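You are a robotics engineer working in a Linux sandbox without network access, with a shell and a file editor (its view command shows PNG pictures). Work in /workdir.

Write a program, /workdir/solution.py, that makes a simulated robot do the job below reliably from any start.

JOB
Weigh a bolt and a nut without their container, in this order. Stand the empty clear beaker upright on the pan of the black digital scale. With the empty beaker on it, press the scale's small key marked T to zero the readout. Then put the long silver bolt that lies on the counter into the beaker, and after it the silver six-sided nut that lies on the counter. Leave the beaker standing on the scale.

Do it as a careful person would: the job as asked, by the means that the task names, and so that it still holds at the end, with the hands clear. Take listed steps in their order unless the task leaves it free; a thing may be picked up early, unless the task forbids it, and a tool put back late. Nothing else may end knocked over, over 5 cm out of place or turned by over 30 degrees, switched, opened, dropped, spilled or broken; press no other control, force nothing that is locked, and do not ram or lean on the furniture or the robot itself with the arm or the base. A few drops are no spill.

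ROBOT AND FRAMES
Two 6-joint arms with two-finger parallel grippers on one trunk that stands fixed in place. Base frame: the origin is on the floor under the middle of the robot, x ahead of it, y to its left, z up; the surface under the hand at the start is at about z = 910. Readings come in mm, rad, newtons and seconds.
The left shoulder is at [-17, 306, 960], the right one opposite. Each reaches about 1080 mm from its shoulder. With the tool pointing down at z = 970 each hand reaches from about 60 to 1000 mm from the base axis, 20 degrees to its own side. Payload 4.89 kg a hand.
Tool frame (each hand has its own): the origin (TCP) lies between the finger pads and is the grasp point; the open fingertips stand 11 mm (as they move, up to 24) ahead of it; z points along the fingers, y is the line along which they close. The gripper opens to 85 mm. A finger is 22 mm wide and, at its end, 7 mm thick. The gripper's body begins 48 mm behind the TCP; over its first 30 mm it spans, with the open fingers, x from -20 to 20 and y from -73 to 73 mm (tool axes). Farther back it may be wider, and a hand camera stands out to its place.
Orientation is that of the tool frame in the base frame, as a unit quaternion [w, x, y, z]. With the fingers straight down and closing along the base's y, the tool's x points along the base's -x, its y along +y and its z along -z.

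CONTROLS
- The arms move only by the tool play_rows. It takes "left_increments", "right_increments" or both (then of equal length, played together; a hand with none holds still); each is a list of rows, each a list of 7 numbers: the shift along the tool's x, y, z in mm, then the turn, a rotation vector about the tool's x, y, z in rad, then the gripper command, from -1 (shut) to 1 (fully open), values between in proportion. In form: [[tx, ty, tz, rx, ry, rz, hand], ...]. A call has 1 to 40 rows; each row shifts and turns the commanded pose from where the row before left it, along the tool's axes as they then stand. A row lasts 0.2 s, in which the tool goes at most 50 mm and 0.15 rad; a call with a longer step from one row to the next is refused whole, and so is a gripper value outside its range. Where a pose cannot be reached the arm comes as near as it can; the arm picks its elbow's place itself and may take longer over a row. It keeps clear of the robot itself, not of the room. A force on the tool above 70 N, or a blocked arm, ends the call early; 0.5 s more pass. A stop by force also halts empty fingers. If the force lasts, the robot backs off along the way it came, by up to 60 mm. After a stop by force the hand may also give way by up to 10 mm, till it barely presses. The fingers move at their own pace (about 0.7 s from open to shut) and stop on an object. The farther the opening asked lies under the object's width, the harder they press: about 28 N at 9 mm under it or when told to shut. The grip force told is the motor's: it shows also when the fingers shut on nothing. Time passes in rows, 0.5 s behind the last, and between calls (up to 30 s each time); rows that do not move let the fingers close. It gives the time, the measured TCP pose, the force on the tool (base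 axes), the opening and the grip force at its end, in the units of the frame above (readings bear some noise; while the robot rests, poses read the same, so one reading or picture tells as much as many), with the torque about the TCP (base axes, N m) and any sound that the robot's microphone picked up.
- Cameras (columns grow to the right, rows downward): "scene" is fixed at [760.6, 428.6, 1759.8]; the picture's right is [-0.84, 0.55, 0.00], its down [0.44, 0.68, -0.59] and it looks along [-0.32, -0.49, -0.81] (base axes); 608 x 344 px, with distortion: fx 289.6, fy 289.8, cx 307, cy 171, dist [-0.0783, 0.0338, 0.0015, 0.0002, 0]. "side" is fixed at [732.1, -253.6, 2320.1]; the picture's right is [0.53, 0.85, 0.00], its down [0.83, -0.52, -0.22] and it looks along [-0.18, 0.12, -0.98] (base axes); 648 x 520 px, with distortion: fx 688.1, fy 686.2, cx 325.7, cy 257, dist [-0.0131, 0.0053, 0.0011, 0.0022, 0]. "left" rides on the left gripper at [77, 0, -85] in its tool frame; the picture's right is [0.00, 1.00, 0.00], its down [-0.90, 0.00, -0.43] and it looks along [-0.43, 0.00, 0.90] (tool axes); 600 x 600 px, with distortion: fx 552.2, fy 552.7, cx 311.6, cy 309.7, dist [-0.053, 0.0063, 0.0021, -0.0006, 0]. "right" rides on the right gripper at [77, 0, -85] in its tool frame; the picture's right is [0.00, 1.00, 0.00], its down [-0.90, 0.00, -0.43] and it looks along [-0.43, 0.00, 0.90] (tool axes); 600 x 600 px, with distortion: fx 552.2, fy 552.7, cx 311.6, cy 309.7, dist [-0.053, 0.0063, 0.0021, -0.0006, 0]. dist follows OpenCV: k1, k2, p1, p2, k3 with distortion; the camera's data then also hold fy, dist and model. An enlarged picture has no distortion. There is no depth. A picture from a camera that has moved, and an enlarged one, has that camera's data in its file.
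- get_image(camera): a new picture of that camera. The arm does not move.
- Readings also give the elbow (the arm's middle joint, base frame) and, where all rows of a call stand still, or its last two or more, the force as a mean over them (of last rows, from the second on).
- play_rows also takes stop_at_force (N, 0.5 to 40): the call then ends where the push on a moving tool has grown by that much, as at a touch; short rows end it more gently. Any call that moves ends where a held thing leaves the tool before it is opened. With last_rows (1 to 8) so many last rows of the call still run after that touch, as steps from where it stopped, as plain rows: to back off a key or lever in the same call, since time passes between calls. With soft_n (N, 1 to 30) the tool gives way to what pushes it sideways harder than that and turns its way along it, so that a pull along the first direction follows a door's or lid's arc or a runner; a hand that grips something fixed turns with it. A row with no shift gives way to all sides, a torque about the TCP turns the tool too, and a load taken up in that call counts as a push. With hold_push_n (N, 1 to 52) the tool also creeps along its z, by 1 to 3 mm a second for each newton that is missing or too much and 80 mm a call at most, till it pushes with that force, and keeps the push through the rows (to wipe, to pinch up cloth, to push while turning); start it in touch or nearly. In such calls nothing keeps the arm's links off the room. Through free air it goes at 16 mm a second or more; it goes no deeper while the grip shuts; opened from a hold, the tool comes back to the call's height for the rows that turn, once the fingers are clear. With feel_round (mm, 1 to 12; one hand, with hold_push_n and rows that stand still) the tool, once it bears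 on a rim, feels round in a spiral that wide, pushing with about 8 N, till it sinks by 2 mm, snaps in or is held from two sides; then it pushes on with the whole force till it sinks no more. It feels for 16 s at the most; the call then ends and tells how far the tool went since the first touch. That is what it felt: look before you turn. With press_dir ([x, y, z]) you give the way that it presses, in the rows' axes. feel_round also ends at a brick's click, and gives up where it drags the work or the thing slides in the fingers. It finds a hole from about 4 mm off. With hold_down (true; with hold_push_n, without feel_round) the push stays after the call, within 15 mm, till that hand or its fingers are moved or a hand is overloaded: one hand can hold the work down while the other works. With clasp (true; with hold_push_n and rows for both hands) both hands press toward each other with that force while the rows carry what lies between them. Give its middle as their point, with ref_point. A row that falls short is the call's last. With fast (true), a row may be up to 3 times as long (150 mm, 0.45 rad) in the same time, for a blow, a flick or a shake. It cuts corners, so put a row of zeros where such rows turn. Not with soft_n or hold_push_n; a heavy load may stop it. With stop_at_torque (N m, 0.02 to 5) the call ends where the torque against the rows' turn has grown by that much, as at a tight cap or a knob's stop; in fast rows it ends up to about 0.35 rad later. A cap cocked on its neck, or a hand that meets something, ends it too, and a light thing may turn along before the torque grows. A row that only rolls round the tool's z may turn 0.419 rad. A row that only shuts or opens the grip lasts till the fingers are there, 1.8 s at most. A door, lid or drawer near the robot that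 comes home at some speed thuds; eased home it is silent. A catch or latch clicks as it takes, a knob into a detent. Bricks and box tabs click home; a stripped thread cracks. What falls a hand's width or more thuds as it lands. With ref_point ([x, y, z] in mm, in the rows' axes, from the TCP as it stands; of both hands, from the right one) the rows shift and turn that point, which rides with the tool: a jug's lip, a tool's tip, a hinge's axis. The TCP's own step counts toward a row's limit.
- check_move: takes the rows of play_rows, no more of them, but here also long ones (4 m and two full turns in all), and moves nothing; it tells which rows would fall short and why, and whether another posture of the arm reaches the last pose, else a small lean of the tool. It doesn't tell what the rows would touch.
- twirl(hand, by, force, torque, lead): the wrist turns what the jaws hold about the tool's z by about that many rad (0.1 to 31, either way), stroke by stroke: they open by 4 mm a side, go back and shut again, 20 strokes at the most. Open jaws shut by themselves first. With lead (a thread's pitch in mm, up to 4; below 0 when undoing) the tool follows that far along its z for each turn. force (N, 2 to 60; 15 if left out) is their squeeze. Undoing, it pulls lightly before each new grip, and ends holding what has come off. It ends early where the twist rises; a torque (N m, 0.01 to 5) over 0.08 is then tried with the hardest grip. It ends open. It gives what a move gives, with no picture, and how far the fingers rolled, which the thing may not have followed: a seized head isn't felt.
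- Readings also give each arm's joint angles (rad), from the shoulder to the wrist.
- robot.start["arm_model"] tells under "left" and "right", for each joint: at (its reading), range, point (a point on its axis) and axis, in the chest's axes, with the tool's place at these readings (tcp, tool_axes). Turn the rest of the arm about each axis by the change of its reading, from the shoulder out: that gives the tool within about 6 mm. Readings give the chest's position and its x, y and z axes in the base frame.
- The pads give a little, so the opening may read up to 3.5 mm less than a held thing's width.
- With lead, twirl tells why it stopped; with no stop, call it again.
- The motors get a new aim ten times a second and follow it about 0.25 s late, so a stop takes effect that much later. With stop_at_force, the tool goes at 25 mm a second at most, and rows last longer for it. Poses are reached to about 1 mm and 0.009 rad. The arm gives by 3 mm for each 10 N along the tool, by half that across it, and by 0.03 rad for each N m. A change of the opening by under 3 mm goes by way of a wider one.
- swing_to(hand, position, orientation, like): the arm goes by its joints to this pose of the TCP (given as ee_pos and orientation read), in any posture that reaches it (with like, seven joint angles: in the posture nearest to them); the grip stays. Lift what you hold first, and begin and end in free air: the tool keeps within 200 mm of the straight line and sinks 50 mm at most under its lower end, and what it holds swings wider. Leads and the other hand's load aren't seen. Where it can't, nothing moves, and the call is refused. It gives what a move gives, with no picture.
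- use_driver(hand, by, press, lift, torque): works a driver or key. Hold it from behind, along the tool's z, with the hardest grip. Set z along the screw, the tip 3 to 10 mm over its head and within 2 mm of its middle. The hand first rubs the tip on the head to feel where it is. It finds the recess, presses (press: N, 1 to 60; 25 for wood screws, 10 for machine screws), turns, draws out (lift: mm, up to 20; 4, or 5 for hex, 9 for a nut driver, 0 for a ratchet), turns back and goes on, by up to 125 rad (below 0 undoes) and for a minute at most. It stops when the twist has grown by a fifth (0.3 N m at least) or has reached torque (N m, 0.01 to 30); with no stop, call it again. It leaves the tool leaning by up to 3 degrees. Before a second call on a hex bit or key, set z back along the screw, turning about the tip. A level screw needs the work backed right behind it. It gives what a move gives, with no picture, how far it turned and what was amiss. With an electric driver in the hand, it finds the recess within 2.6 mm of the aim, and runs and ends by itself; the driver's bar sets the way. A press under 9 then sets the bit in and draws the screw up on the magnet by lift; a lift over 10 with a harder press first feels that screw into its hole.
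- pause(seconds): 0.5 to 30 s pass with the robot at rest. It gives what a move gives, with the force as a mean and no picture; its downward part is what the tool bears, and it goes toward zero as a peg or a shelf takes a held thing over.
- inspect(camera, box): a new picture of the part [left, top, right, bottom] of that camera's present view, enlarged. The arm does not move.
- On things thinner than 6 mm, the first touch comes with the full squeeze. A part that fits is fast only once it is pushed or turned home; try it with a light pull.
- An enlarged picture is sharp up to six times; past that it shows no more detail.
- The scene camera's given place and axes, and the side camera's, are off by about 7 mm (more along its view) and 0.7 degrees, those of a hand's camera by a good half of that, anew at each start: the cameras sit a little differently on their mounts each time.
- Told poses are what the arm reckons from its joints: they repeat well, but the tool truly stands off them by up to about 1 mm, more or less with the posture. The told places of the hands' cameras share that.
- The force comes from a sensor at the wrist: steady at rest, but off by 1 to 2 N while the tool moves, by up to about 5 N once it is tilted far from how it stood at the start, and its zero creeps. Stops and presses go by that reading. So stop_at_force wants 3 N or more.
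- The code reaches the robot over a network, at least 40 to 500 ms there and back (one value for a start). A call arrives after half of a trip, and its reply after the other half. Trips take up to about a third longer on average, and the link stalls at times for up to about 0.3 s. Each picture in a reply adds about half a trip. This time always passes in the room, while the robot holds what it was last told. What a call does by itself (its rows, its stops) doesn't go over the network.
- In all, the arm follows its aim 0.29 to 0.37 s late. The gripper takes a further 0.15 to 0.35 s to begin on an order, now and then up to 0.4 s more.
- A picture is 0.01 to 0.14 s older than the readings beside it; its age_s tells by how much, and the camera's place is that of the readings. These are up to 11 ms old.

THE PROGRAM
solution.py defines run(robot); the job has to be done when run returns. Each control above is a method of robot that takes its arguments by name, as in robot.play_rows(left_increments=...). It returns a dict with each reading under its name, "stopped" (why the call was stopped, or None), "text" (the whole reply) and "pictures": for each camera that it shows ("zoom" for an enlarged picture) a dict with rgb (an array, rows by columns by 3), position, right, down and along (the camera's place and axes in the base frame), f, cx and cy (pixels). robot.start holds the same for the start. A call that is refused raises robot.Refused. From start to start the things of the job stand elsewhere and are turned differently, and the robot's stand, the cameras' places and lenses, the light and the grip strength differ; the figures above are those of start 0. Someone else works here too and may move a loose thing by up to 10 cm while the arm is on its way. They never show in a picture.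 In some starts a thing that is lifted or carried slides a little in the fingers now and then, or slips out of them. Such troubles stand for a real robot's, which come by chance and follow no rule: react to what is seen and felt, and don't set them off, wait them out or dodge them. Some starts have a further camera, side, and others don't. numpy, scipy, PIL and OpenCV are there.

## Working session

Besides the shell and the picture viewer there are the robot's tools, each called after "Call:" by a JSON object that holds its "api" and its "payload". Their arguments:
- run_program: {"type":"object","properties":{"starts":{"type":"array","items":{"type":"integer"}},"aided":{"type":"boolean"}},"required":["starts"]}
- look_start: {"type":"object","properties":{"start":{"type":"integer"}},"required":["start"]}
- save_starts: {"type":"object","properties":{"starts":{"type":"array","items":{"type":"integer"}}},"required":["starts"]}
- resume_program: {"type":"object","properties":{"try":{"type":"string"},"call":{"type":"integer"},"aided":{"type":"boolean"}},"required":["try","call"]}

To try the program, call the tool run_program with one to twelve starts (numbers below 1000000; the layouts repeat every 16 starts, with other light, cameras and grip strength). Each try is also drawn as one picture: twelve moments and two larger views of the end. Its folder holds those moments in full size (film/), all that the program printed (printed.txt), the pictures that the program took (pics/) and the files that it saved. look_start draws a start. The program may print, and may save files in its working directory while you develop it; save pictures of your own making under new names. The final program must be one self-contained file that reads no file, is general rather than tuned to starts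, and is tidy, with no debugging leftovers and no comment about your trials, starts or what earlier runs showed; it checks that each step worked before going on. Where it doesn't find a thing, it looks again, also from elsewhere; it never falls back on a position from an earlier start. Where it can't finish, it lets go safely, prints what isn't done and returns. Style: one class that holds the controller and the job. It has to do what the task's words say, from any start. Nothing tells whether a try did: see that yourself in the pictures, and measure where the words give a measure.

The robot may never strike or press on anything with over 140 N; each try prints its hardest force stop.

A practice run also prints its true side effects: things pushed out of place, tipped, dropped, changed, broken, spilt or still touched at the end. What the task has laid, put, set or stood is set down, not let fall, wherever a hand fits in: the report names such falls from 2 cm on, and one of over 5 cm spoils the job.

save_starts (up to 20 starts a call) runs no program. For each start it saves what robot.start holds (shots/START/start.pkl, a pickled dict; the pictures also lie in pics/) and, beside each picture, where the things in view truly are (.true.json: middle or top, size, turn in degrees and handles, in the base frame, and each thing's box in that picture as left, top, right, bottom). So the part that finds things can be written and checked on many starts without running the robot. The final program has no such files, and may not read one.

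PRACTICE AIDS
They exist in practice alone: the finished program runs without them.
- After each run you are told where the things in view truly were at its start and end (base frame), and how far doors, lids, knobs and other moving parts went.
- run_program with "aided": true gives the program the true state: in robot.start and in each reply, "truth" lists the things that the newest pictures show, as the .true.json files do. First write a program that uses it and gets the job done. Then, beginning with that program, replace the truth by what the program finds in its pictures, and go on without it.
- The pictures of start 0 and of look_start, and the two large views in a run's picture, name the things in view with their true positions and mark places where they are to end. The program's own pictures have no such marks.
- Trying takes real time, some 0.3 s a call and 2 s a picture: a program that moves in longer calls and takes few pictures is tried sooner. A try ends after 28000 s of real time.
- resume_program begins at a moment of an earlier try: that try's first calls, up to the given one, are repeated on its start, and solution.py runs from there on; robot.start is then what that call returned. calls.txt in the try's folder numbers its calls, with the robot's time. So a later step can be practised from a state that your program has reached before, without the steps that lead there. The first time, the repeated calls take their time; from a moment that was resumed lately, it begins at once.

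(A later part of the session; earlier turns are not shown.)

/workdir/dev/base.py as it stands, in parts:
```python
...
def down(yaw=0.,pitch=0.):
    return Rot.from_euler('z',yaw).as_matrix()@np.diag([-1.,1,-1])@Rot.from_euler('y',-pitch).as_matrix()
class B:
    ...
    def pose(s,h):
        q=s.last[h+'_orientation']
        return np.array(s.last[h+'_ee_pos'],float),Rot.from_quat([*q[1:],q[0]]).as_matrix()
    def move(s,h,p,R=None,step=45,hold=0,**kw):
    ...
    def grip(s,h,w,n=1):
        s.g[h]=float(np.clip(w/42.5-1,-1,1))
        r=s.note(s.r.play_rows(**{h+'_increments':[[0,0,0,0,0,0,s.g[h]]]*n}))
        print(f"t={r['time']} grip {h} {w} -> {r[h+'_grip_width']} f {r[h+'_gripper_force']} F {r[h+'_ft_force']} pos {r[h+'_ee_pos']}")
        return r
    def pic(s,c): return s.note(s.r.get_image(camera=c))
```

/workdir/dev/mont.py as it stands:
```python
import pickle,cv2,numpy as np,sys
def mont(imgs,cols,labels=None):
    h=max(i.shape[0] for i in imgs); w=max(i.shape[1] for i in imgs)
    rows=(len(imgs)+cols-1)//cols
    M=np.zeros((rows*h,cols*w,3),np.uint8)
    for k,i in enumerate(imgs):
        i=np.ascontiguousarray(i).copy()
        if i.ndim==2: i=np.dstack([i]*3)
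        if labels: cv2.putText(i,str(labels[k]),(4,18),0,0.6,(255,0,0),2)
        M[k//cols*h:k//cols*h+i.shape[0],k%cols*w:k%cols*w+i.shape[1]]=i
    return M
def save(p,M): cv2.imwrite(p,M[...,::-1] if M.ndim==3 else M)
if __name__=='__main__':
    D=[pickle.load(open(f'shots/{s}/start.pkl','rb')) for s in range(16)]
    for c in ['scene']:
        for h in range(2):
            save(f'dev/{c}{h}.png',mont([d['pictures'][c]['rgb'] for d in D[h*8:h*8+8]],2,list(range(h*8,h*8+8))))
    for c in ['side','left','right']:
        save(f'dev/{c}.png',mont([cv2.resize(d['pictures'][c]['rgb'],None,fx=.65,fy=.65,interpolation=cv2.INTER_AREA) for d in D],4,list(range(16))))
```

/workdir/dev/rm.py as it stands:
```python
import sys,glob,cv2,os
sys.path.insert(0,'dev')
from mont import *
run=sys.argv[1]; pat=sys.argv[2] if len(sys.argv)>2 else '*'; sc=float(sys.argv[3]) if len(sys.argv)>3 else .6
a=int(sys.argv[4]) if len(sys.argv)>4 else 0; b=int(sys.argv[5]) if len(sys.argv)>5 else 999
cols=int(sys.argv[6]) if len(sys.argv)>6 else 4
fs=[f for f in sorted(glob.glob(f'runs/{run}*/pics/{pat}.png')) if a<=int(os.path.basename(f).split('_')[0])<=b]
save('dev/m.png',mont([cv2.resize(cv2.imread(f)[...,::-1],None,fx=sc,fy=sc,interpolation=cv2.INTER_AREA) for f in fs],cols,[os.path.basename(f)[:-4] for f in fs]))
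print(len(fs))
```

View /workdir/dev/m.png

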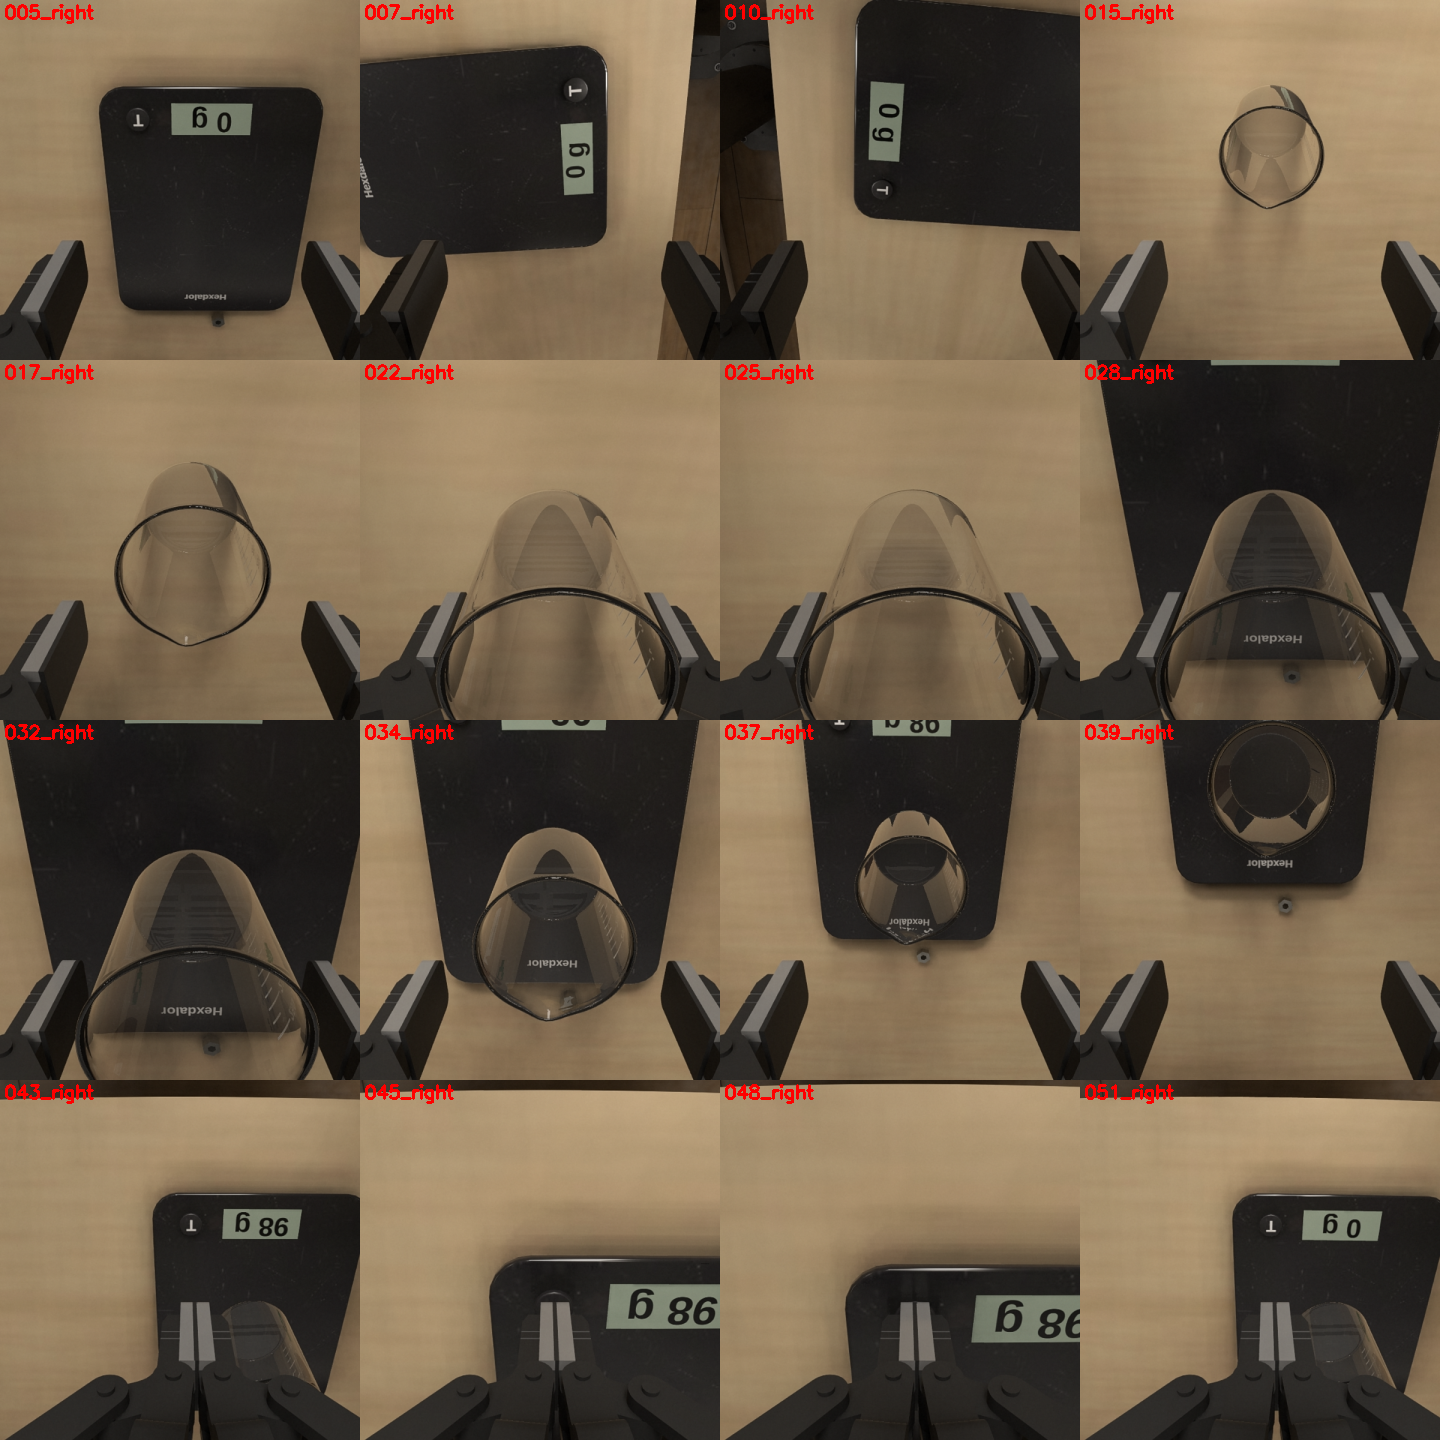

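```bash
cd /workdir && cat dev/base.py > solution.py; cat >> solution.py <<'E'
def run(robot):
    b=B(robot); T=b.truth
    cam=robot.start['pictures']['scene']
    b.move('right',[330,-450,1250],down())
    P=np.array([640,165,1150.])
    v=cam['position']-(P-[40,0,0]); v/=np.linalg.norm(v)
    z=np.array([1.,0,0]); z-=v*(z@v); z/=np.linalg.norm(z)
    x=-v; y=np.cross(z,x); R=np.c_[x,y,z]
    b.move('left',[450,165,1250],down())
    b.move('left',P,R)
    def zoom(c,h):
        d=c-cam['position']; u=cam['cx']+cam['f']*(d@cam['right'])/(d@cam['along']); w=cam['cy']+cam['f']*(d@cam['down'])/(d@cam['along'])
        r=robot.inspect(camera='scene',box=[int(u-h*1.767),int(w-h),int(u+h*1.767),int(w+h)])
        out.append((r['pictures']['zoom'],b.pose('left'),b.last['left_grip_width']))
    out=[]
    for w in (85,40,24,13,5,0):
        b.grip('left',w); zoom(P-z*40,45)
    zoom(P-z*100,90)
    R2=R@Rot.from_euler('z',np.pi/2).as_matrix()
    b.move('left',P,R2)
    zoom(P-z*50+R2[:,0]*30,50); zoom(P-z*100,90)
    pickle.dump(out,open('profile.pkl','wb'))
E
```

```text
(no output)
```

Call:
{"api": "run_program", "payload": {"starts": [4], "aided": true}}

```text
start 4: the program ran to its end; ended at 29 s after 19 calls; force stops 0; side effects: none; picture: runs/003_start4/film.png
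truly, at the start (base frame, mm): lab beaker middle [601.0, -174.0, 957.0], turned 175.0 degrees; kitchen scale pan top [538.0, 141.0, 928.0], turned -90.0 degrees; kitchen scale tare button middle [434.0, 86.0, 929.0], slid to -0.0 (shut 0.0, open 2.0); 40 mm M5 bolt middle [414.0, 493.0, 914.0], turned -105.0 degrees; M8 nut middle [658.0, 157.0, 913.0], turned -168.0 degrees; kitchen scale middle [520.0, 141.0, 919.0], turned -90.0 degrees
truly, at the end (base frame, mm): lab beaker middle [601.0, -174.0, 957.0], turned 175.0 degrees; kitchen scale pan top [538.0, 141.0, 928.0], turned -90.0 degrees; kitchen scale tare button middle [434.0, 86.0, 929.0], slid to -0.0 (shut 0.0, open 2.0); 40 mm M5 bolt middle [414.0, 493.0, 914.0], turned -105.0 degrees; M8 nut middle [658.0, 157.0, 913.0], turned -168.0 degrees; kitchen scale middle [520.0, 141.0, 919.0], turned -90.0 degrees; black printer door middle [648.0, -592.0, 1132.0], turned to 0.0 degrees (shut 0.0, open 100.0); insulating tape middle [500.0, 471.0, 919.0], turned -90.0 degrees; small carton right flap middle [540.0, 583.0, 1020.0], turned to -0.0 degrees (shut 0.0, open 150.0)
truly, parts that move: kitchen scale tare button slides from 0 (shut) to 2 (open) mm: -0 at the start, -0 to -0 on the way, -0 at the end; black printer door turns from 0 (shut) to 100 (open) degrees: 0 at the start, 0 to 0 on the way, 0 at the end; small carton right flap turns from 0 (shut) to 150 (open) degrees: -0 at the start, -0 to -0 on the way, -0 at the end
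t=2.6 move right to [ 330. -450. 1250.] err [-0.4  0.8 -0.1] rot [-0.004 -0.004  0.   ] F [1.0, 0.4, 0.4] w 85.0 stopped None pics []
t=4.6 move left to [ 450.  165. 1250.] err [-0.8 -0.5 -0.5] rot [-0.004  0.002  0.   ] F [-0.6, 0.4, 0.1] w 85.0 stopped None pics []
t=7.8 move left to [ 640.  165. 1150.] err [0.1 0.1 0.7] rot [ 0.0018  0.0035 -0.0042] F [-0.7, 0.2, -0.2] w 85.0 stopped None pics []
t=9.1 grip left 85 -> 85.0 f 0.0 F [-0.4, 0.8, -1.0] pos [640.1, 165.1, 1150.7]
t=12.0 grip left 40 -> 39.9 f 0.1 F [-0.8, 0.5, -0.9] pos [640.1, 165.1, 1150.7]
t=14.5 grip left 24 -> 24.1 f 0.0 F [-0.4, 0.7, -1.2] pos [640.1, 165.1, 1150.7]
t=17.1 grip left 13 -> 13.3 f 0.0 F [-1.0, 0.5, -1.0] pos [640.1, 165.1, 1150.7]
t=19.4 grip left 5 -> 4.5 f 0.1 F [-0.4, 0.5, -1.0] pos [640.1, 165.1, 1150.7]
t=21.9 grip left 0 -> 0.0 f 30.0 F [-0.7, 0.2, -1.1] pos [640.1, 165.1, 1150.8]
t=27.0 move left to [ 640.  165. 1150.] err [0.  0.1 0. ] rot [ 0.0023  0.0009 -0.0012] F [-1.1, 0.9, -0.8] w 0.0 stopped None pics []
```

```bash
cd /workdir && ls runs/003_start4; cat > dev/prof.py <<'E'
import sys; sys.path.insert(0,'dev')
from mont import *
import glob
out=pickle.load(open(glob.glob('runs/003_start4/**/profile.pkl',recursive=True)[0],'rb'))
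def rect(k,ax,a0,a1,z0,z1,s):
    c,(p,R),w=out[k]
    A,Z=np.meshgrid(np.arange(a0,a1,1/s),np.arange(z0,z1,1/s))
    P=p+A[...,None]*R[:,ax]+Z[...,None]*R[:,2]-c['position']
    u=c['cx']+c['f']*(P@c['right'])/(P@c['along']); v=c['cy']+c['f']*(P@c['down'])/(P@c['along'])
    im=cv2.remap(c['rgb'],u.astype('f4'),v.astype('f4'),cv2.INTER_CUBIC)
    im=(255*(im/255.)**.6).astype('u1')
    for a in range(a0,a1,10):
        cv2.line(im,(int((a-a0)*s),0),(int((a-a0)*s),9999),(0,255,0) if a%50==0 else (0,120,255),1) if a%20==0 or a%50==0 else None
        if a%20==0: cv2.putText(im,str(a),(int((a-a0)*s),im.shape[0]-4),0,.35,(255,255,255))
    for z in range(z0,z1,10):
        if z%20==0:
            cv2.line(im,(0,int((z-z0)*s)),(9999,int((z-z0)*s)),(0,120,255),1); cv2.putText(im,str(z),(0,int((z-z0)*s)),0,.35,(255,255,255))
    return im
save('dev/m.png',mont([rect(k,1,-80,80,-100,40,3) for k in range(6)]+[rect(6,1,-120,120,-170,40,2),rect(7,0,-40,120,-100,40,3),rect(8,0,-100,140,-170,40,2)],3,[o[2] for o in out]))
E
python3 dev/prof.py
```

```text
calls.txt
film
film.png
pics
printed.txt
profile.pkl
solution.py
```

View /workdir/dev/m.png

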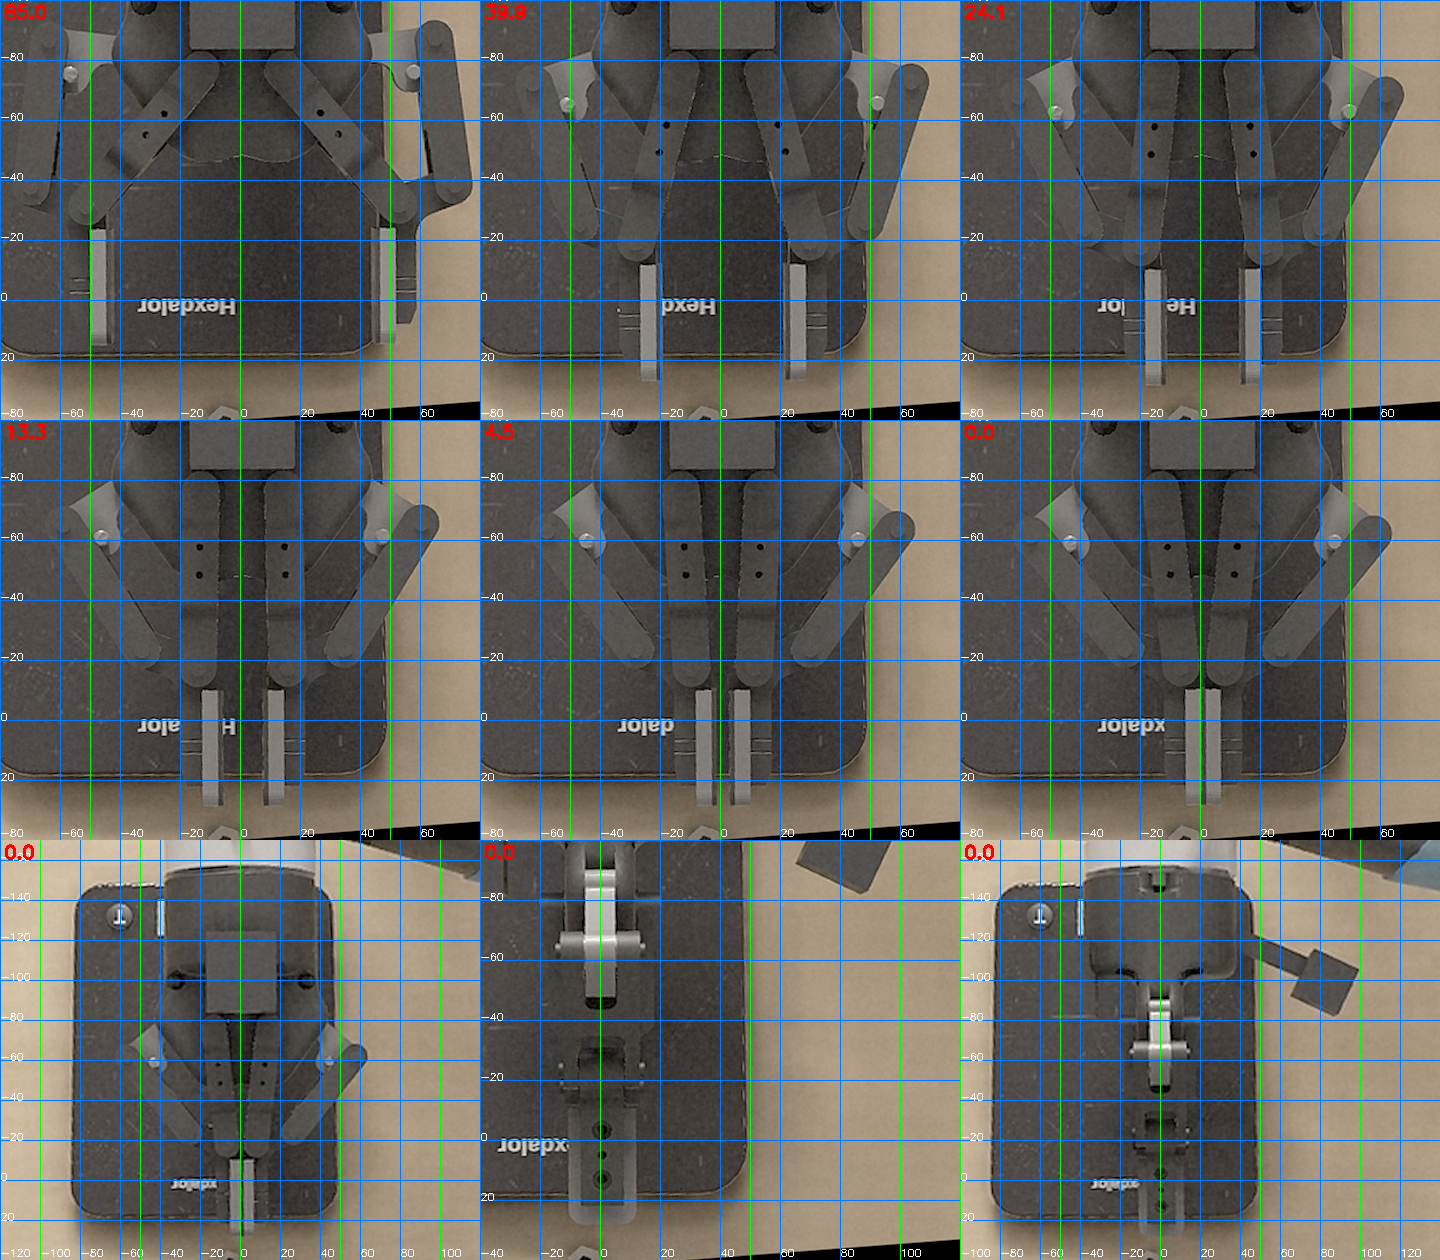

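```bash
cd /workdir && cat dev/base.py > solution.py; cat >> solution.py <<'E'
def run(robot):
    b=B(robot); T=b.truth
    bk=np.array(T['lab beaker']['centre']); pan=np.array(T['kitchen scale pan']['top']); key=np.array(T['kitchen scale tare button']['handles'][0])
    a=np.radians(T['lab beaker']['yaw']); bk[:2]+=2*np.array([np.cos(a),np.sin(a)])
    b.move('left',[330,400,1250],down())
    b.move('right',[bk[0],bk[1],1120],down())
    b.move('right',[bk[0],bk[1],1040],down())
    b.move('right',[bk[0],bk[1],980],down(),step=10,stop_at_force=4)
    b.grip('right',62)
    b.move('right',[bk[0],bk[1],1010],down(),step=10,hold=3)
    b.move('right',[pan[0],pan[1],1010],down(),step=25,hold=3)
    r=b.move('right',[pan[0],pan[1],990],down(),step=1.5,stop_at_force=3)
    b.grip('right',85)
    b.move('right',[pan[0],pan[1],1120],down(),step=25)
    b.grip('right',0)
    b.move('right',key+[0,0,150],down())
    b.move('right',key+[0,0,34],down(),step=25)
    r=b.move('right',key+[0,0,17],down(),step=1.5,stop_at_force=6); print(r.get('heard'))
    b.move('right',key+[0,0,150],down())
    b.move('right',[330,-300,1250],down())
    for name,w in (('40 mm M5 bolt',5),('M8 nut',13)):
        o=T[name]; p=np.array(o['centre']); yaw=np.radians(o['yaw']); per=np.pi if w==5 else np.pi/3
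        yaw=(yaw+per/2)%per-per/2
        R=down(yaw)
        b.move('left',[p[0],p[1],1080],R); b.grip('left',85); b.pic('left')
        b.move('left',[p[0],p[1],990],R); b.pic('left')
        b.move('left',np.array([p[0],p[1],990])-R[:,0]*50,R); b.pic('left')
        b.move('left',[p[0],p[1],960],R); b.grip('left',30); b.pic('left')
        b.move('left',[p[0],p[1],940],R)
        b.move('left',[p[0],p[1],928],R,step=1,stop_at_force=3)
        z=b.pose('left')[0][2]
        b.move('left',[p[0],p[1],z+2],R); b.pic('left')
        b.grip('left',0); b.pic('left')
        b.move('left',[p[0],p[1],1060],R,step=25); b.pic('left')
        b.move('left',[pan[0],pan[1],1060],down(),step=25); b.pic('left')
        b.move('left',[pan[0],pan[1],1000],down(),step=10,stop_at_force=3); b.pic('left')
        b.move('left',[pan[0],pan[1],965],down(),step=1,stop_at_force=3); b.pic('left'); print(T[name],T['lab beaker'])
        z=b.pose('left')[0][2]
        b.move('left',[pan[0],pan[1],z+3],down()); b.pic('left'); print(T[name],T['lab beaker'])
        r=b.grip('left',w+7); print(r.get('heard')); b.pic('left'); print(T[name],T['lab beaker'])
        b.move('left',[pan[0],pan[1],1060],down(),step=15); b.grip('left',85)
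        b.move('left',[pan[0]-20,pan[1],1140],down(),step=25); b.pic('left')
        b.move('left',[pan[0]+50,pan[1],1140],down(),step=25); b.pic('left')
E
```

```text
(no output)
```

Call:
{"api": "run_program", "payload": {"starts": [1], "aided": true}}

```text
start 1: the program ran to its end; ended at 117 s after 84 calls; force stops 0; side effects: none; picture: runs/004_start1/film.png
truly, at the start (base frame, mm): lab beaker middle [663.0, -293.0, 957.0], turned 35.0 degrees; kitchen scale pan top [538.0, 67.0, 928.0], turned -90.0 degrees; kitchen scale tare button middle [434.0, 12.0, 929.0], slid to -0.0 (shut 0.0, open 2.0); 40 mm M5 bolt middle [612.0, 220.0, 914.0], turned -3.0 degrees; M8 nut middle [804.0, 194.0, 913.0], turned 66.0 degrees; black printer door middle [648.0, -542.0, 1132.0], turned to 0.0 degrees (shut 0.0, open 100.0); kitchen scale middle [520.0, 67.0, 919.0], turned -90.0 degrees; black printer head middle [770.0, -526.0, 1240.0], slid to -0.0 (shut -70.0, open 100.0)
truly, at the end (base frame, mm): lab beaker middle [536.0, 65.0, 975.0], turned 35.0 degrees; kitchen scale pan top [538.0, 67.0, 928.0], turned -90.0 degrees; kitchen scale tare button middle [434.0, 12.0, 929.0], slid to -0.0 (shut 0.0, open 2.0); 40 mm M5 bolt middle [537.0, 76.0, 935.0], turned 6.0 degrees; M8 nut middle [535.0, 63.0, 935.0], turned 67.0 degrees; kitchen scale middle [520.0, 67.0, 919.0], turned -90.0 degrees; insulating tape middle [500.0, 397.0, 919.0], turned -90.0 degrees; black printer door middle [648.0, -542.0, 1132.0], turned to 0.0 degrees (shut 0.0, open 100.0)
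truly, parts that move: kitchen scale tare button slides from 0 (shut) to 2 (open) mm: -0 at the start, -0 to 1.5 on the way, -0 at the end; black printer door turns from 0 (shut) to 100 (open) degrees: 0 at the start, 0 to 0 on the way, 0 at the end; black printer head slides from -70 (shut) to 100 (open) mm: -0 at the start, -0 to -0 on the way, -0 at the end; small carton right flap turns from 0 (shut) to 150 (open) degrees: -0 at the start, -0 to -0 on the way, -0 at the end
 [0.3, -0.3, 1.1] w 29.6 stopped None pics []
t=93.4 grip left 0 -> 12.9 f 26.7 F [0.2, -0.6, 0.6] pos [804.7, 194.2, 935.3]
t=95.6 move left to [ 804.  194. 1060.] err [-0.2 -0.2  0.2] rot [0.004  0.0002 0.0007] F [0.2, -0.6, -0.2] w 12.9 stopped None pics []
t=99.3 move left to [ 538.   67. 1060.] err [-0.5  1.4  0.2] rot [-0.004 -0.002  0.006] F [0.9, -0.2, 0.6] w 12.9 stopped None pics []
t=103.0 move left to [ 538.   67. 1000.] err [ 0.4 -0.5  4.2] rot [-0.002  0.    -0.006] F [0.4, 0.4, 1.0] w 12.9 stopped stopped in row 7 (left hand): the force on the tool changed by as much as was asked; the commanded pose now lies on the row's line, as far along as the tool got pics []
t=104.8 move left to [538.  67. 965.] err [ 0.4 -0.6 39.2] rot [-0.002  0.    -0.004] F [-0.3, 0.4, 0.6] w 12.9 stopped stopped in row 3 (left hand): the force on the tool changed by as much as was asked; the commanded pose now lies on the row's line, as far along as the tool got pics []
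{'name': 'M8 nut', 'centre': [538.0, 66.0, 982.0], 'size': [15.0, 13.0, 6.0], 'yaw': 60.0, 'tilt': 0, 'foot_top_z': [979.0, 985.0]} {'name': 'lab beaker', 'centre': [536.0, 65.0, 976.0], 'size': [75.0, 71.0, 95.0], 'yaw': 35.0, 'tilt': 0, 'foot_top_z': [928.0, 1023.0]}
t=106.2 move left to [ 538.    67.  1007.2] err [-0.4  0.4  0.1] rot [-0.002  0.     0.006] F [-0.1, 0.0, -0.7] w 12.9 stopped None pics []
{'name': 'M8 nut', 'centre': [537.0, 67.0, 985.0], 'size': [15.0, 13.0, 6.0], 'yaw': 59.0, 'tilt': 0, 'foot_top_z': [982.0, 989.0]} {'name': 'lab beaker', 'centre': [536.0, 65.0, 975.0], 'size': [75.0, 71.0, 95.0], 'yaw': 35.0, 'tilt': 0, 'foot_top_z': [928.0, 1023.0]}
t=108.5 grip left 20 -> 20.4 f 0.1 F [0.1, -0.3, -0.5] pos [537.6, 67.5, 1007.2]
None
{'name': 'M8 nut', 'centre': [535.0, 63.0, 935.0], 'size': [15.0, 13.0, 6.0], 'yaw': 67.0, 'tilt': 0, 'foot_top_z': [932.0, 938.0]} {'name': 'lab beaker', 'centre': [536.0, 65.0, 975.0], 'size': [75.0, 71.0, 95.0], 'yaw': 35.0, 'tilt': 0, 'foot_top_z': [928.0, 1023.0]}
t=110.5 move left to [ 538.   67. 1060.] err [ 0.  -0.9 -0.3] rot [-0.004  0.    -0.004] F [0.4, -0.4, -0.3] w 20.4 stopped None pics []
t=112.5 grip left 85 -> 84.7 f 0.0 F [0.1, -0.3, 0.3] pos [538.0, 66.9, 1059.7]
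t=114.2 move left to [ 518.   67. 1140.] err [ 0.2 -0.5  0. ] rot [-0.004  0.    -0.004] F [0.6, 0.4, -0.6] w 84.7 stopped None pics []
t=116.0 move left to [ 588.   67. 1140.] err [-0.2 -0.3  0.4] rot [-0.004  0.004  0.006] F [0.4, 0.0, 0.4] w 84.7 stopped None pics []
```

```bash
cd /workdir && sed -n 15,50p runs/004_start1/printed.txt | cut -c1-330; python3 dev/rm.py 004 '*left' .5 1 999 5
```

```text
click
t=34.3 move right to [ 434.   12. 1081.] err [-0.4 -0.2 -0.8] rot [ 0.004 -0.002  0.   ] F [0.1, 0.3, -1.3] w 0.0 stopped None pics []
t=37.1 move right to [ 330. -300. 1250.] err [-0.9  0.5 -0.3] rot [-0.008  0.002  0.   ] F [-0.4, 0.6, -1.0] w 0.0 stopped None pics []
t=39.7 move left to [ 612.  220. 1080.] err [-0.1 -0.2 -0.4] rot [-0.0059  0.0042 -0.0024] F [0.4, -0.3, 0.2] w 85.1 stopped None pics []
t=40.7 grip left 85 -> 85.1 f 0.1 F [-0.5, -0.2, 0.0] pos [612.1, 220.1, 1079.7]
t=42.4 move left to [612. 220. 990.] err [-0.1  0.   0. ] rot [ 0.006  -0.0002 -0.0024] F [0.1, -0.5, 0.9] w 85.1 stopped None pics []
t=44.0 move left to [661.9 217.4 990. ] err [ 0.1 -0.3  0.2] rot [-0.004   0.0001  0.0076] F [-0.6, -0.3, -0.4] w 85.1 stopped None pics []
t=45.6 move left to [612. 220. 960.] err [-0.4 -0.5  0.3] rot [-0.0041 -0.0039 -0.0024] F [0.0, 0.1, 0.6] w 85.1 stopped None pics []
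t=47.9 grip left 30 -> 30.3 f 0.0 F [-0.5, -0.8, -0.3] pos [611.7, 219.7, 960.2]
t=49.3 move left to [612. 220. 940.] err [ 0.5 -0.2 -0.6] rot [ 0.006   0.0018 -0.0024] F [-0.1, -0.8, 0.0] w 30.3 stopped None pics []
t=52.0 move left to [612. 220. 928.] err [ 0.1 -0.3  5.8] rot [-0.0019  0.0021 -0.0024] F [0.0, -0.4, 0.6] w 30.3 stopped stopped in row 10 (left hand): the force on the tool changed by as much as was asked; the commanded pose now lies on the row's line, as far along as the tool got pics []
t=53.1 move left to [612.  220.  935.8] err [0.1 0.9 0. ] rot [-0.0019  0.0021 -0.0024] F [0.8, -0.3, -0.5] w 30.3 stopped None pics []
t=54.9 grip left 0 -> 6.7 f 27.0 F [0.5, -0.2, 1.3] pos [612.0, 220.8, 936.2]
t=57.2 move left to [ 612.  220. 1060.] err [ 0.1  0.2 -0.3] rot [-0.0019  0.004  -0.0024] F [-0.5, 0.0, -0.4] w 6.7 stopped None pics []
t=59.8 move left to [ 538.   67. 1060.] err [ 1.  -0.5 -0.1] rot [0.006 0.002 0.   ] F [0.3, 0.2, -0.1] w 6.7 stopped None pics []
t=63.6 move left to [ 538.   67. 1000.] err [0.1 0.4 2.6] rot [ 0.002 -0.002  0.   ] F [0.1, -0.8, 0.5] w 6.7 stopped stopped in row 6 (left hand): the force on the tool changed by as much as was asked; the commanded pose now lies on the row's line, as far along as the tool got pics []
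t=65.5 move left to [538.  67. 965.] err [ 0.1  0.4 37.6] rot [ 0.002 -0.002  0.   ] F [-0.1, -0.9, 0.0] w 6.7 stopped stopped in row 4 (left hand): the force on the tool changed by as much as was asked; the commanded pose now lies on the row's line, as far along as the tool got pics []
{'name': '40 mm M5 bolt', 'centre': [538.0, 66.0, 980.0], 'size': [45.0, 8.0, 7.0], 'yaw': -1.0, 'tilt': 23, 'foot_top_z': [975.0, 985.0]} {'name': 'lab beaker', 'centre': [536.0, 66.0, 975.0], 'size': [75.0, 71.0, 95.0], 'yaw': 35.0, 'tilt': 0, 'foot_top_z': [928.0, 1023.0]}
t=66.9 move left to [ 538.    67.  1005.6] err [0.3 0.2 0.3] rot [ 0.002 -0.002  0.   ] F [-0.4, -0.8, -0.7] w 6.7 stopped None pics []
{'name': '40 mm M5 bolt', 'centre': [538.0, 66.0, 983.0], 'size': [45.0, 8.0, 7.0], 'yaw': -1.0, 'tilt': 23, 'foot_top_z': [978.0, 988.0]} {'name': 'lab beaker', 'centre': [536.0, 66.0, 975.0], 'size': [75.0, 71.0, 95.0], 'yaw': 35.0, 'tilt': 0, 'foot_top_z': [928.0, 1023.0]}
t=68.7 grip left 12 -> 11.8 f 0.2 F [0.5, -0.1, 0.1] pos [538.1, 66.2, 1005.9]
None
{'name': '40 mm M5 bolt', 'centre': [537.0, 75.0, 935.0], 'size': [45.0, 8.0, 7.0], 'yaw': 6.0, 'tilt': 60, 'foot_top_z': [930.0, 941.0]} {'name': 'lab beaker', 'centre': [536.0, 66.0, 975.0], 'size': [75.0, 71.0, 95.0], 'yaw': 35.0, 'tilt': 0, 'foot_top_z': [928.0, 1023.0]}
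t=70.7 move left to [ 538.   67. 1060.] err [ 0.   0.5 -0.5] rot [ 0.002 -0.002  0.   ] F [-0.3, 0.1, -0.8] w 11.8 stopped None pics []
t=72.5 grip left 85 -> 85.1 f 0.0 F [-0.2, 0.0, 0.0] pos [538.0, 67.8, 1059.7]
t=74.2 move left to [ 518.   67. 1140.] err [0.2 0.3 0.1] rot [0.004 0.004 0.   ] F [0.4, -0.5, -0.1] w 85.1 stopped None pics []
t=76.0 move left to [ 588.   67. 1140.] err [ 0.   0.9 -0.5] rot [0.004 0.006 0.   ] F [-0.8, -0.1, 0.3] w 85.1 stopped None pics []
t=78.6 move left to [ 804.  194. 1080.] err [-0.1  0.6  2.9] rot [-0.0078 -0.0044  0.0007] F [-0.7, -0.4, 0.0] w 85.1 stopped None pics []
t=79.7 grip left 85 -> 85.1 f 0.1 F [-0.3, -0.3, -0.1] pos [804.1, 194.3, 1082.9]
t=81.5 move left to [804. 194. 990.] err [-0.5 -0.5 -0.7] rot [0.002  0.0001 0.0007] F [-0.4, -0.4, 0.5] w 85.1 stopped None pics []
t=83.2 move left to [853.7 199.2 990. ] err [ 0.1 -0.2  0.4] rot [0.002  0.0001 0.0007] F [-0.7, -0.2, -0.3] w 85.1 stopped None pics []
t=84.8 move left to [804. 194. 960.] err [ 0.3  0.2 -0.2] rot [ 0.0021 -0.0019 -0.0013] F [0.6, 0.1, 0.1] w 85.1 stopped None pics []
t=86.6 grip left 30 -> 29.6 f 0.1 F [0.0, 0.1, 0.7] pos [804.4, 194.1, 959.8]
t=88.1 move left to [804. 194. 940.] err [ 0.1  0.2 -0.1] rot [ 0.0021 -0.0019  0.0007] F [0.3, 0.4, 0.0] w 29.6 stopped None pics []
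t=90.6 move left to [804. 194. 928.] err [-0.3  0.1  6. ] rot [0.     0.     0.0007] F [0.0, 0.0, 0.6] w 29.6 stopped stopped in row 9 (left hand): the force on the tool changed by as much as was asked; the commanded pose now lies on the row's line, as far along as the tool got pics []
t=91.6 move left to [804. 194. 936.] err [ 0.7  0.1 -0.8] rot [-0.0062  0.0037 -0.0094] F [0.3, -0.3, 1.1] w 29.6 stopped None pics []
28
```

View /workdir/dev/m.png

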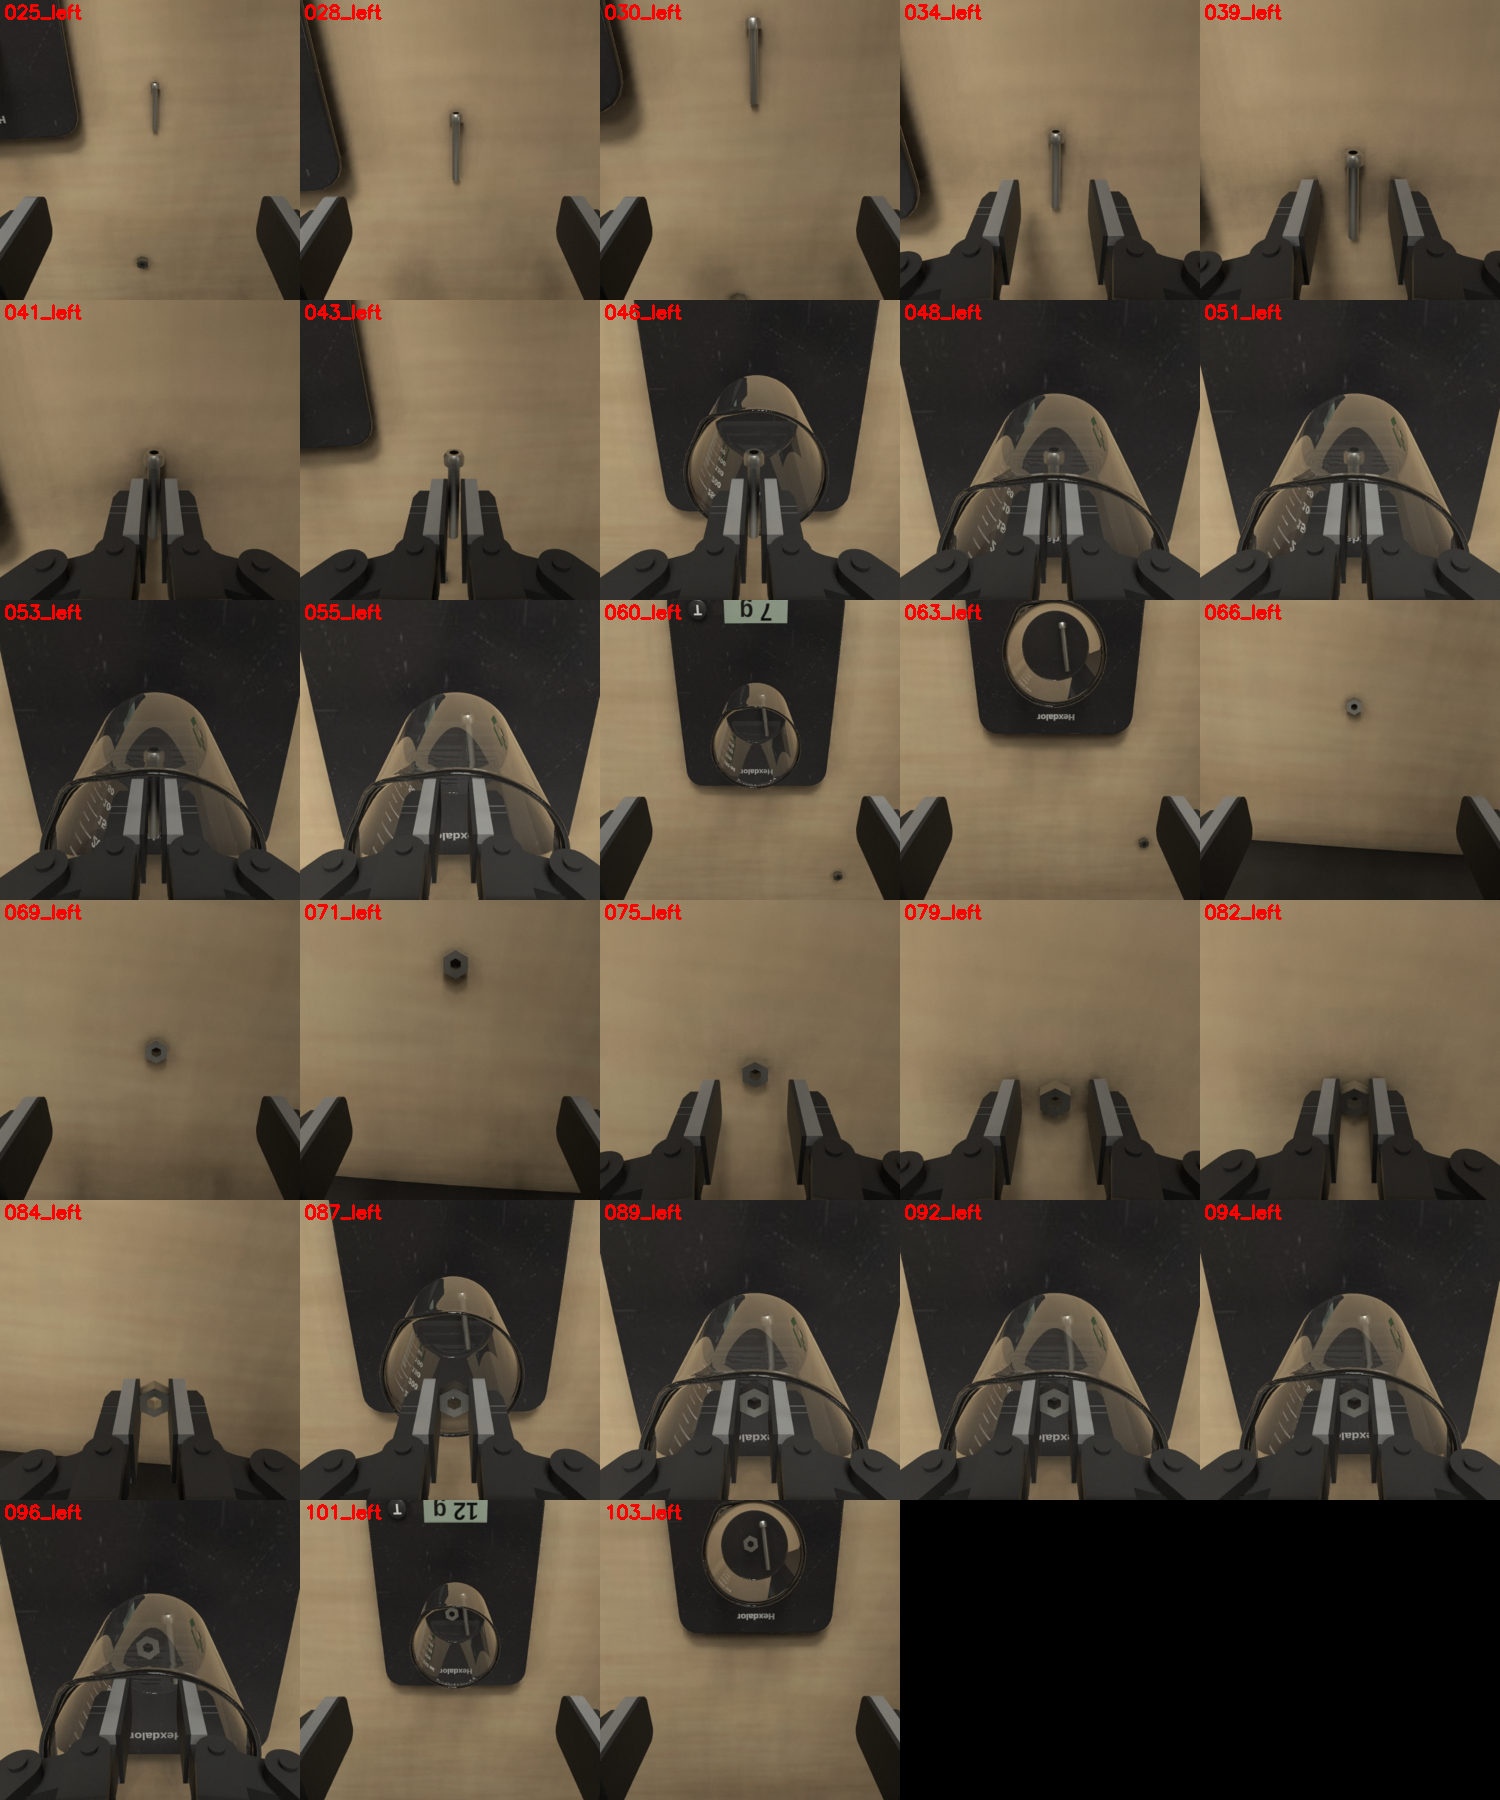

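```bash
cd /workdir && cat dev/base.py > solution.py; cat >> solution.py <<'E'
class C(B):
    seen={}
    def note(s,r):
        B.note(s,r)
        if r.get('heard'): print('   HEARD',r['heard'])
        for n in ('lab beaker','40 mm M5 bolt','M8 nut','kitchen scale','insulating tape'):
            o=s.truth.get(n)
            if o:
                v=(o['centre'],o['yaw'],o['tilt'])
                if n in s.seen and s.seen[n]!=v: print('      TRUE',n,v)
                s.seen[n]=v
        return r
    def pic(s,c,tag=''):
        r=B.pic(s,c); p=dict(r['pictures'][c]); p['rgb']=cv2.imencode('.png',p['rgb'])[1]
        s.log.append(dict(tag=tag,cam=c,pic=p,pose=s.pose(c) if c!='scene' else None,w=s.last.get(c+'_grip_width'),truth=dict(s.truth)))
def run(robot):
    b=C(robot); b.log=[]
    try: job(b)
    finally: pickle.dump(b.log,open('log.pkl','wb')); print('\n'*3000)
def job(b):
    T=b.truth
    def beaker():
        bk=np.array(T['lab beaker']['centre']); a=np.radians(T['lab beaker']['yaw']); bk[:2]+=2*np.array([np.cos(a),np.sin(a)]); return bk
    pan=np.array(T['kitchen scale pan']['top']); key=np.array(T['kitchen scale tare button']['handles'][0])
    def calib(h):
        c=key+[10,40,0]
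        for yaw,hh,pit in ((-1.1,170,0),(1.1,170,0),(0,260,0)):
            R=down(yaw,pit); b.move(h,c-R[:,2]*hh+R[:,0]*30,R,hold=1); b.pic(h,'calib')
    for y in (100,450): b.move('left',[420,y,1260],down()); b.pic('left','survey')
    for y in (-550,-250): b.move('right',[420,y,1260],down()); b.pic('right','survey')
    calib('right')
    bk=beaker(); b.move('right',[bk[0]-20,bk[1],1130],down()); b.pic('right','beaker')
    bk=beaker(); b.move('right',[bk[0],bk[1],1050],down()); b.pic('right','beaker')
    bk=beaker(); b.move('right',[bk[0],bk[1],1030],down())
    b.move('right',[bk[0],bk[1],980],down(),step=10,stop_at_force=4); b.pic('right','around')
    b.grip('right',61)
    b.move('right',[bk[0],bk[1],1013],down(),step=10); b.pic('right','held')
    b.move('right',[pan[0],pan[1],1013],down(),step=25); b.pic('right','held')
    r=b.move('right',[*b.pose('right')[0][:2],990],down(),step=1.5,stop_at_force=3)
    b.grip('right',85)
    b.move('right',[*b.pose('right')[0][:2],1060],down(),step=25)
    b.move('right',[pan[0]-40,pan[1],1130],down(),step=25); b.pic('right','onscale')
    b.grip('right',0)
    b.move('right',key+[0,0,150],down())
    b.move('right',key+[0,0,34],down(),step=25)
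    r=b.move('right',key+[0,0,17],down(),step=1.5,stop_at_force=6)
    b.move('right',key+[0,0,150],down()); b.pic('right','tared')
    b.move('right',[330,-300,1250],down())
    calib('left')
    for y in (50,330): b.move('left',[660,y,1230],down()); b.pic('left','far')
    for name,w in (('40 mm M5 bolt',5),('M8 nut',13)):
        def get():
            o=T[name]; p=np.array(o['centre']); yaw=np.radians(o['yaw']); per=np.pi if w==5 else np.pi/3
            return p,down((yaw+per/2)%per-per/2)
        p,R=get(); b.move('left',[min(p[0],800),p[1],1080],down()); b.pic('left','part%d'%w)
        p,R=get(); b.move('left',[p[0],p[1],1060],R); b.grip('left',30)
        b.move('left',[p[0],p[1],975],R); b.pic('left','near%d'%w)
        p,R=get(); b.move('left',[p[0],p[1],965],R)
        b.move('left',[p[0],p[1],944],R,stop_at_force=4)
        b.move('left',[p[0],p[1],928],R,step=1.5,stop_at_force=3)
        z=b.pose('left')[0][2]
        b.move('left',[p[0],p[1],z+2],R)
        b.grip('left',0)
        b.move('left',[p[0],p[1],1060],R,step=25); b.pic('left','held%d'%w)
        b.move('left',[pan[0],pan[1],1060],down(),step=25); b.pic('left','over%d'%w)
        b.move('left',[pan[0],pan[1],1006],down(),step=10,stop_at_force=3)
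        r=b.grip('left',w+7)
        b.move('left',[pan[0],pan[1],1060],down(),step=15); b.grip('left',85)
        b.move('left',[pan[0]-40,pan[1],1130],down(),step=25); b.pic('left','onscale')
E
```

```text
(no output)
```

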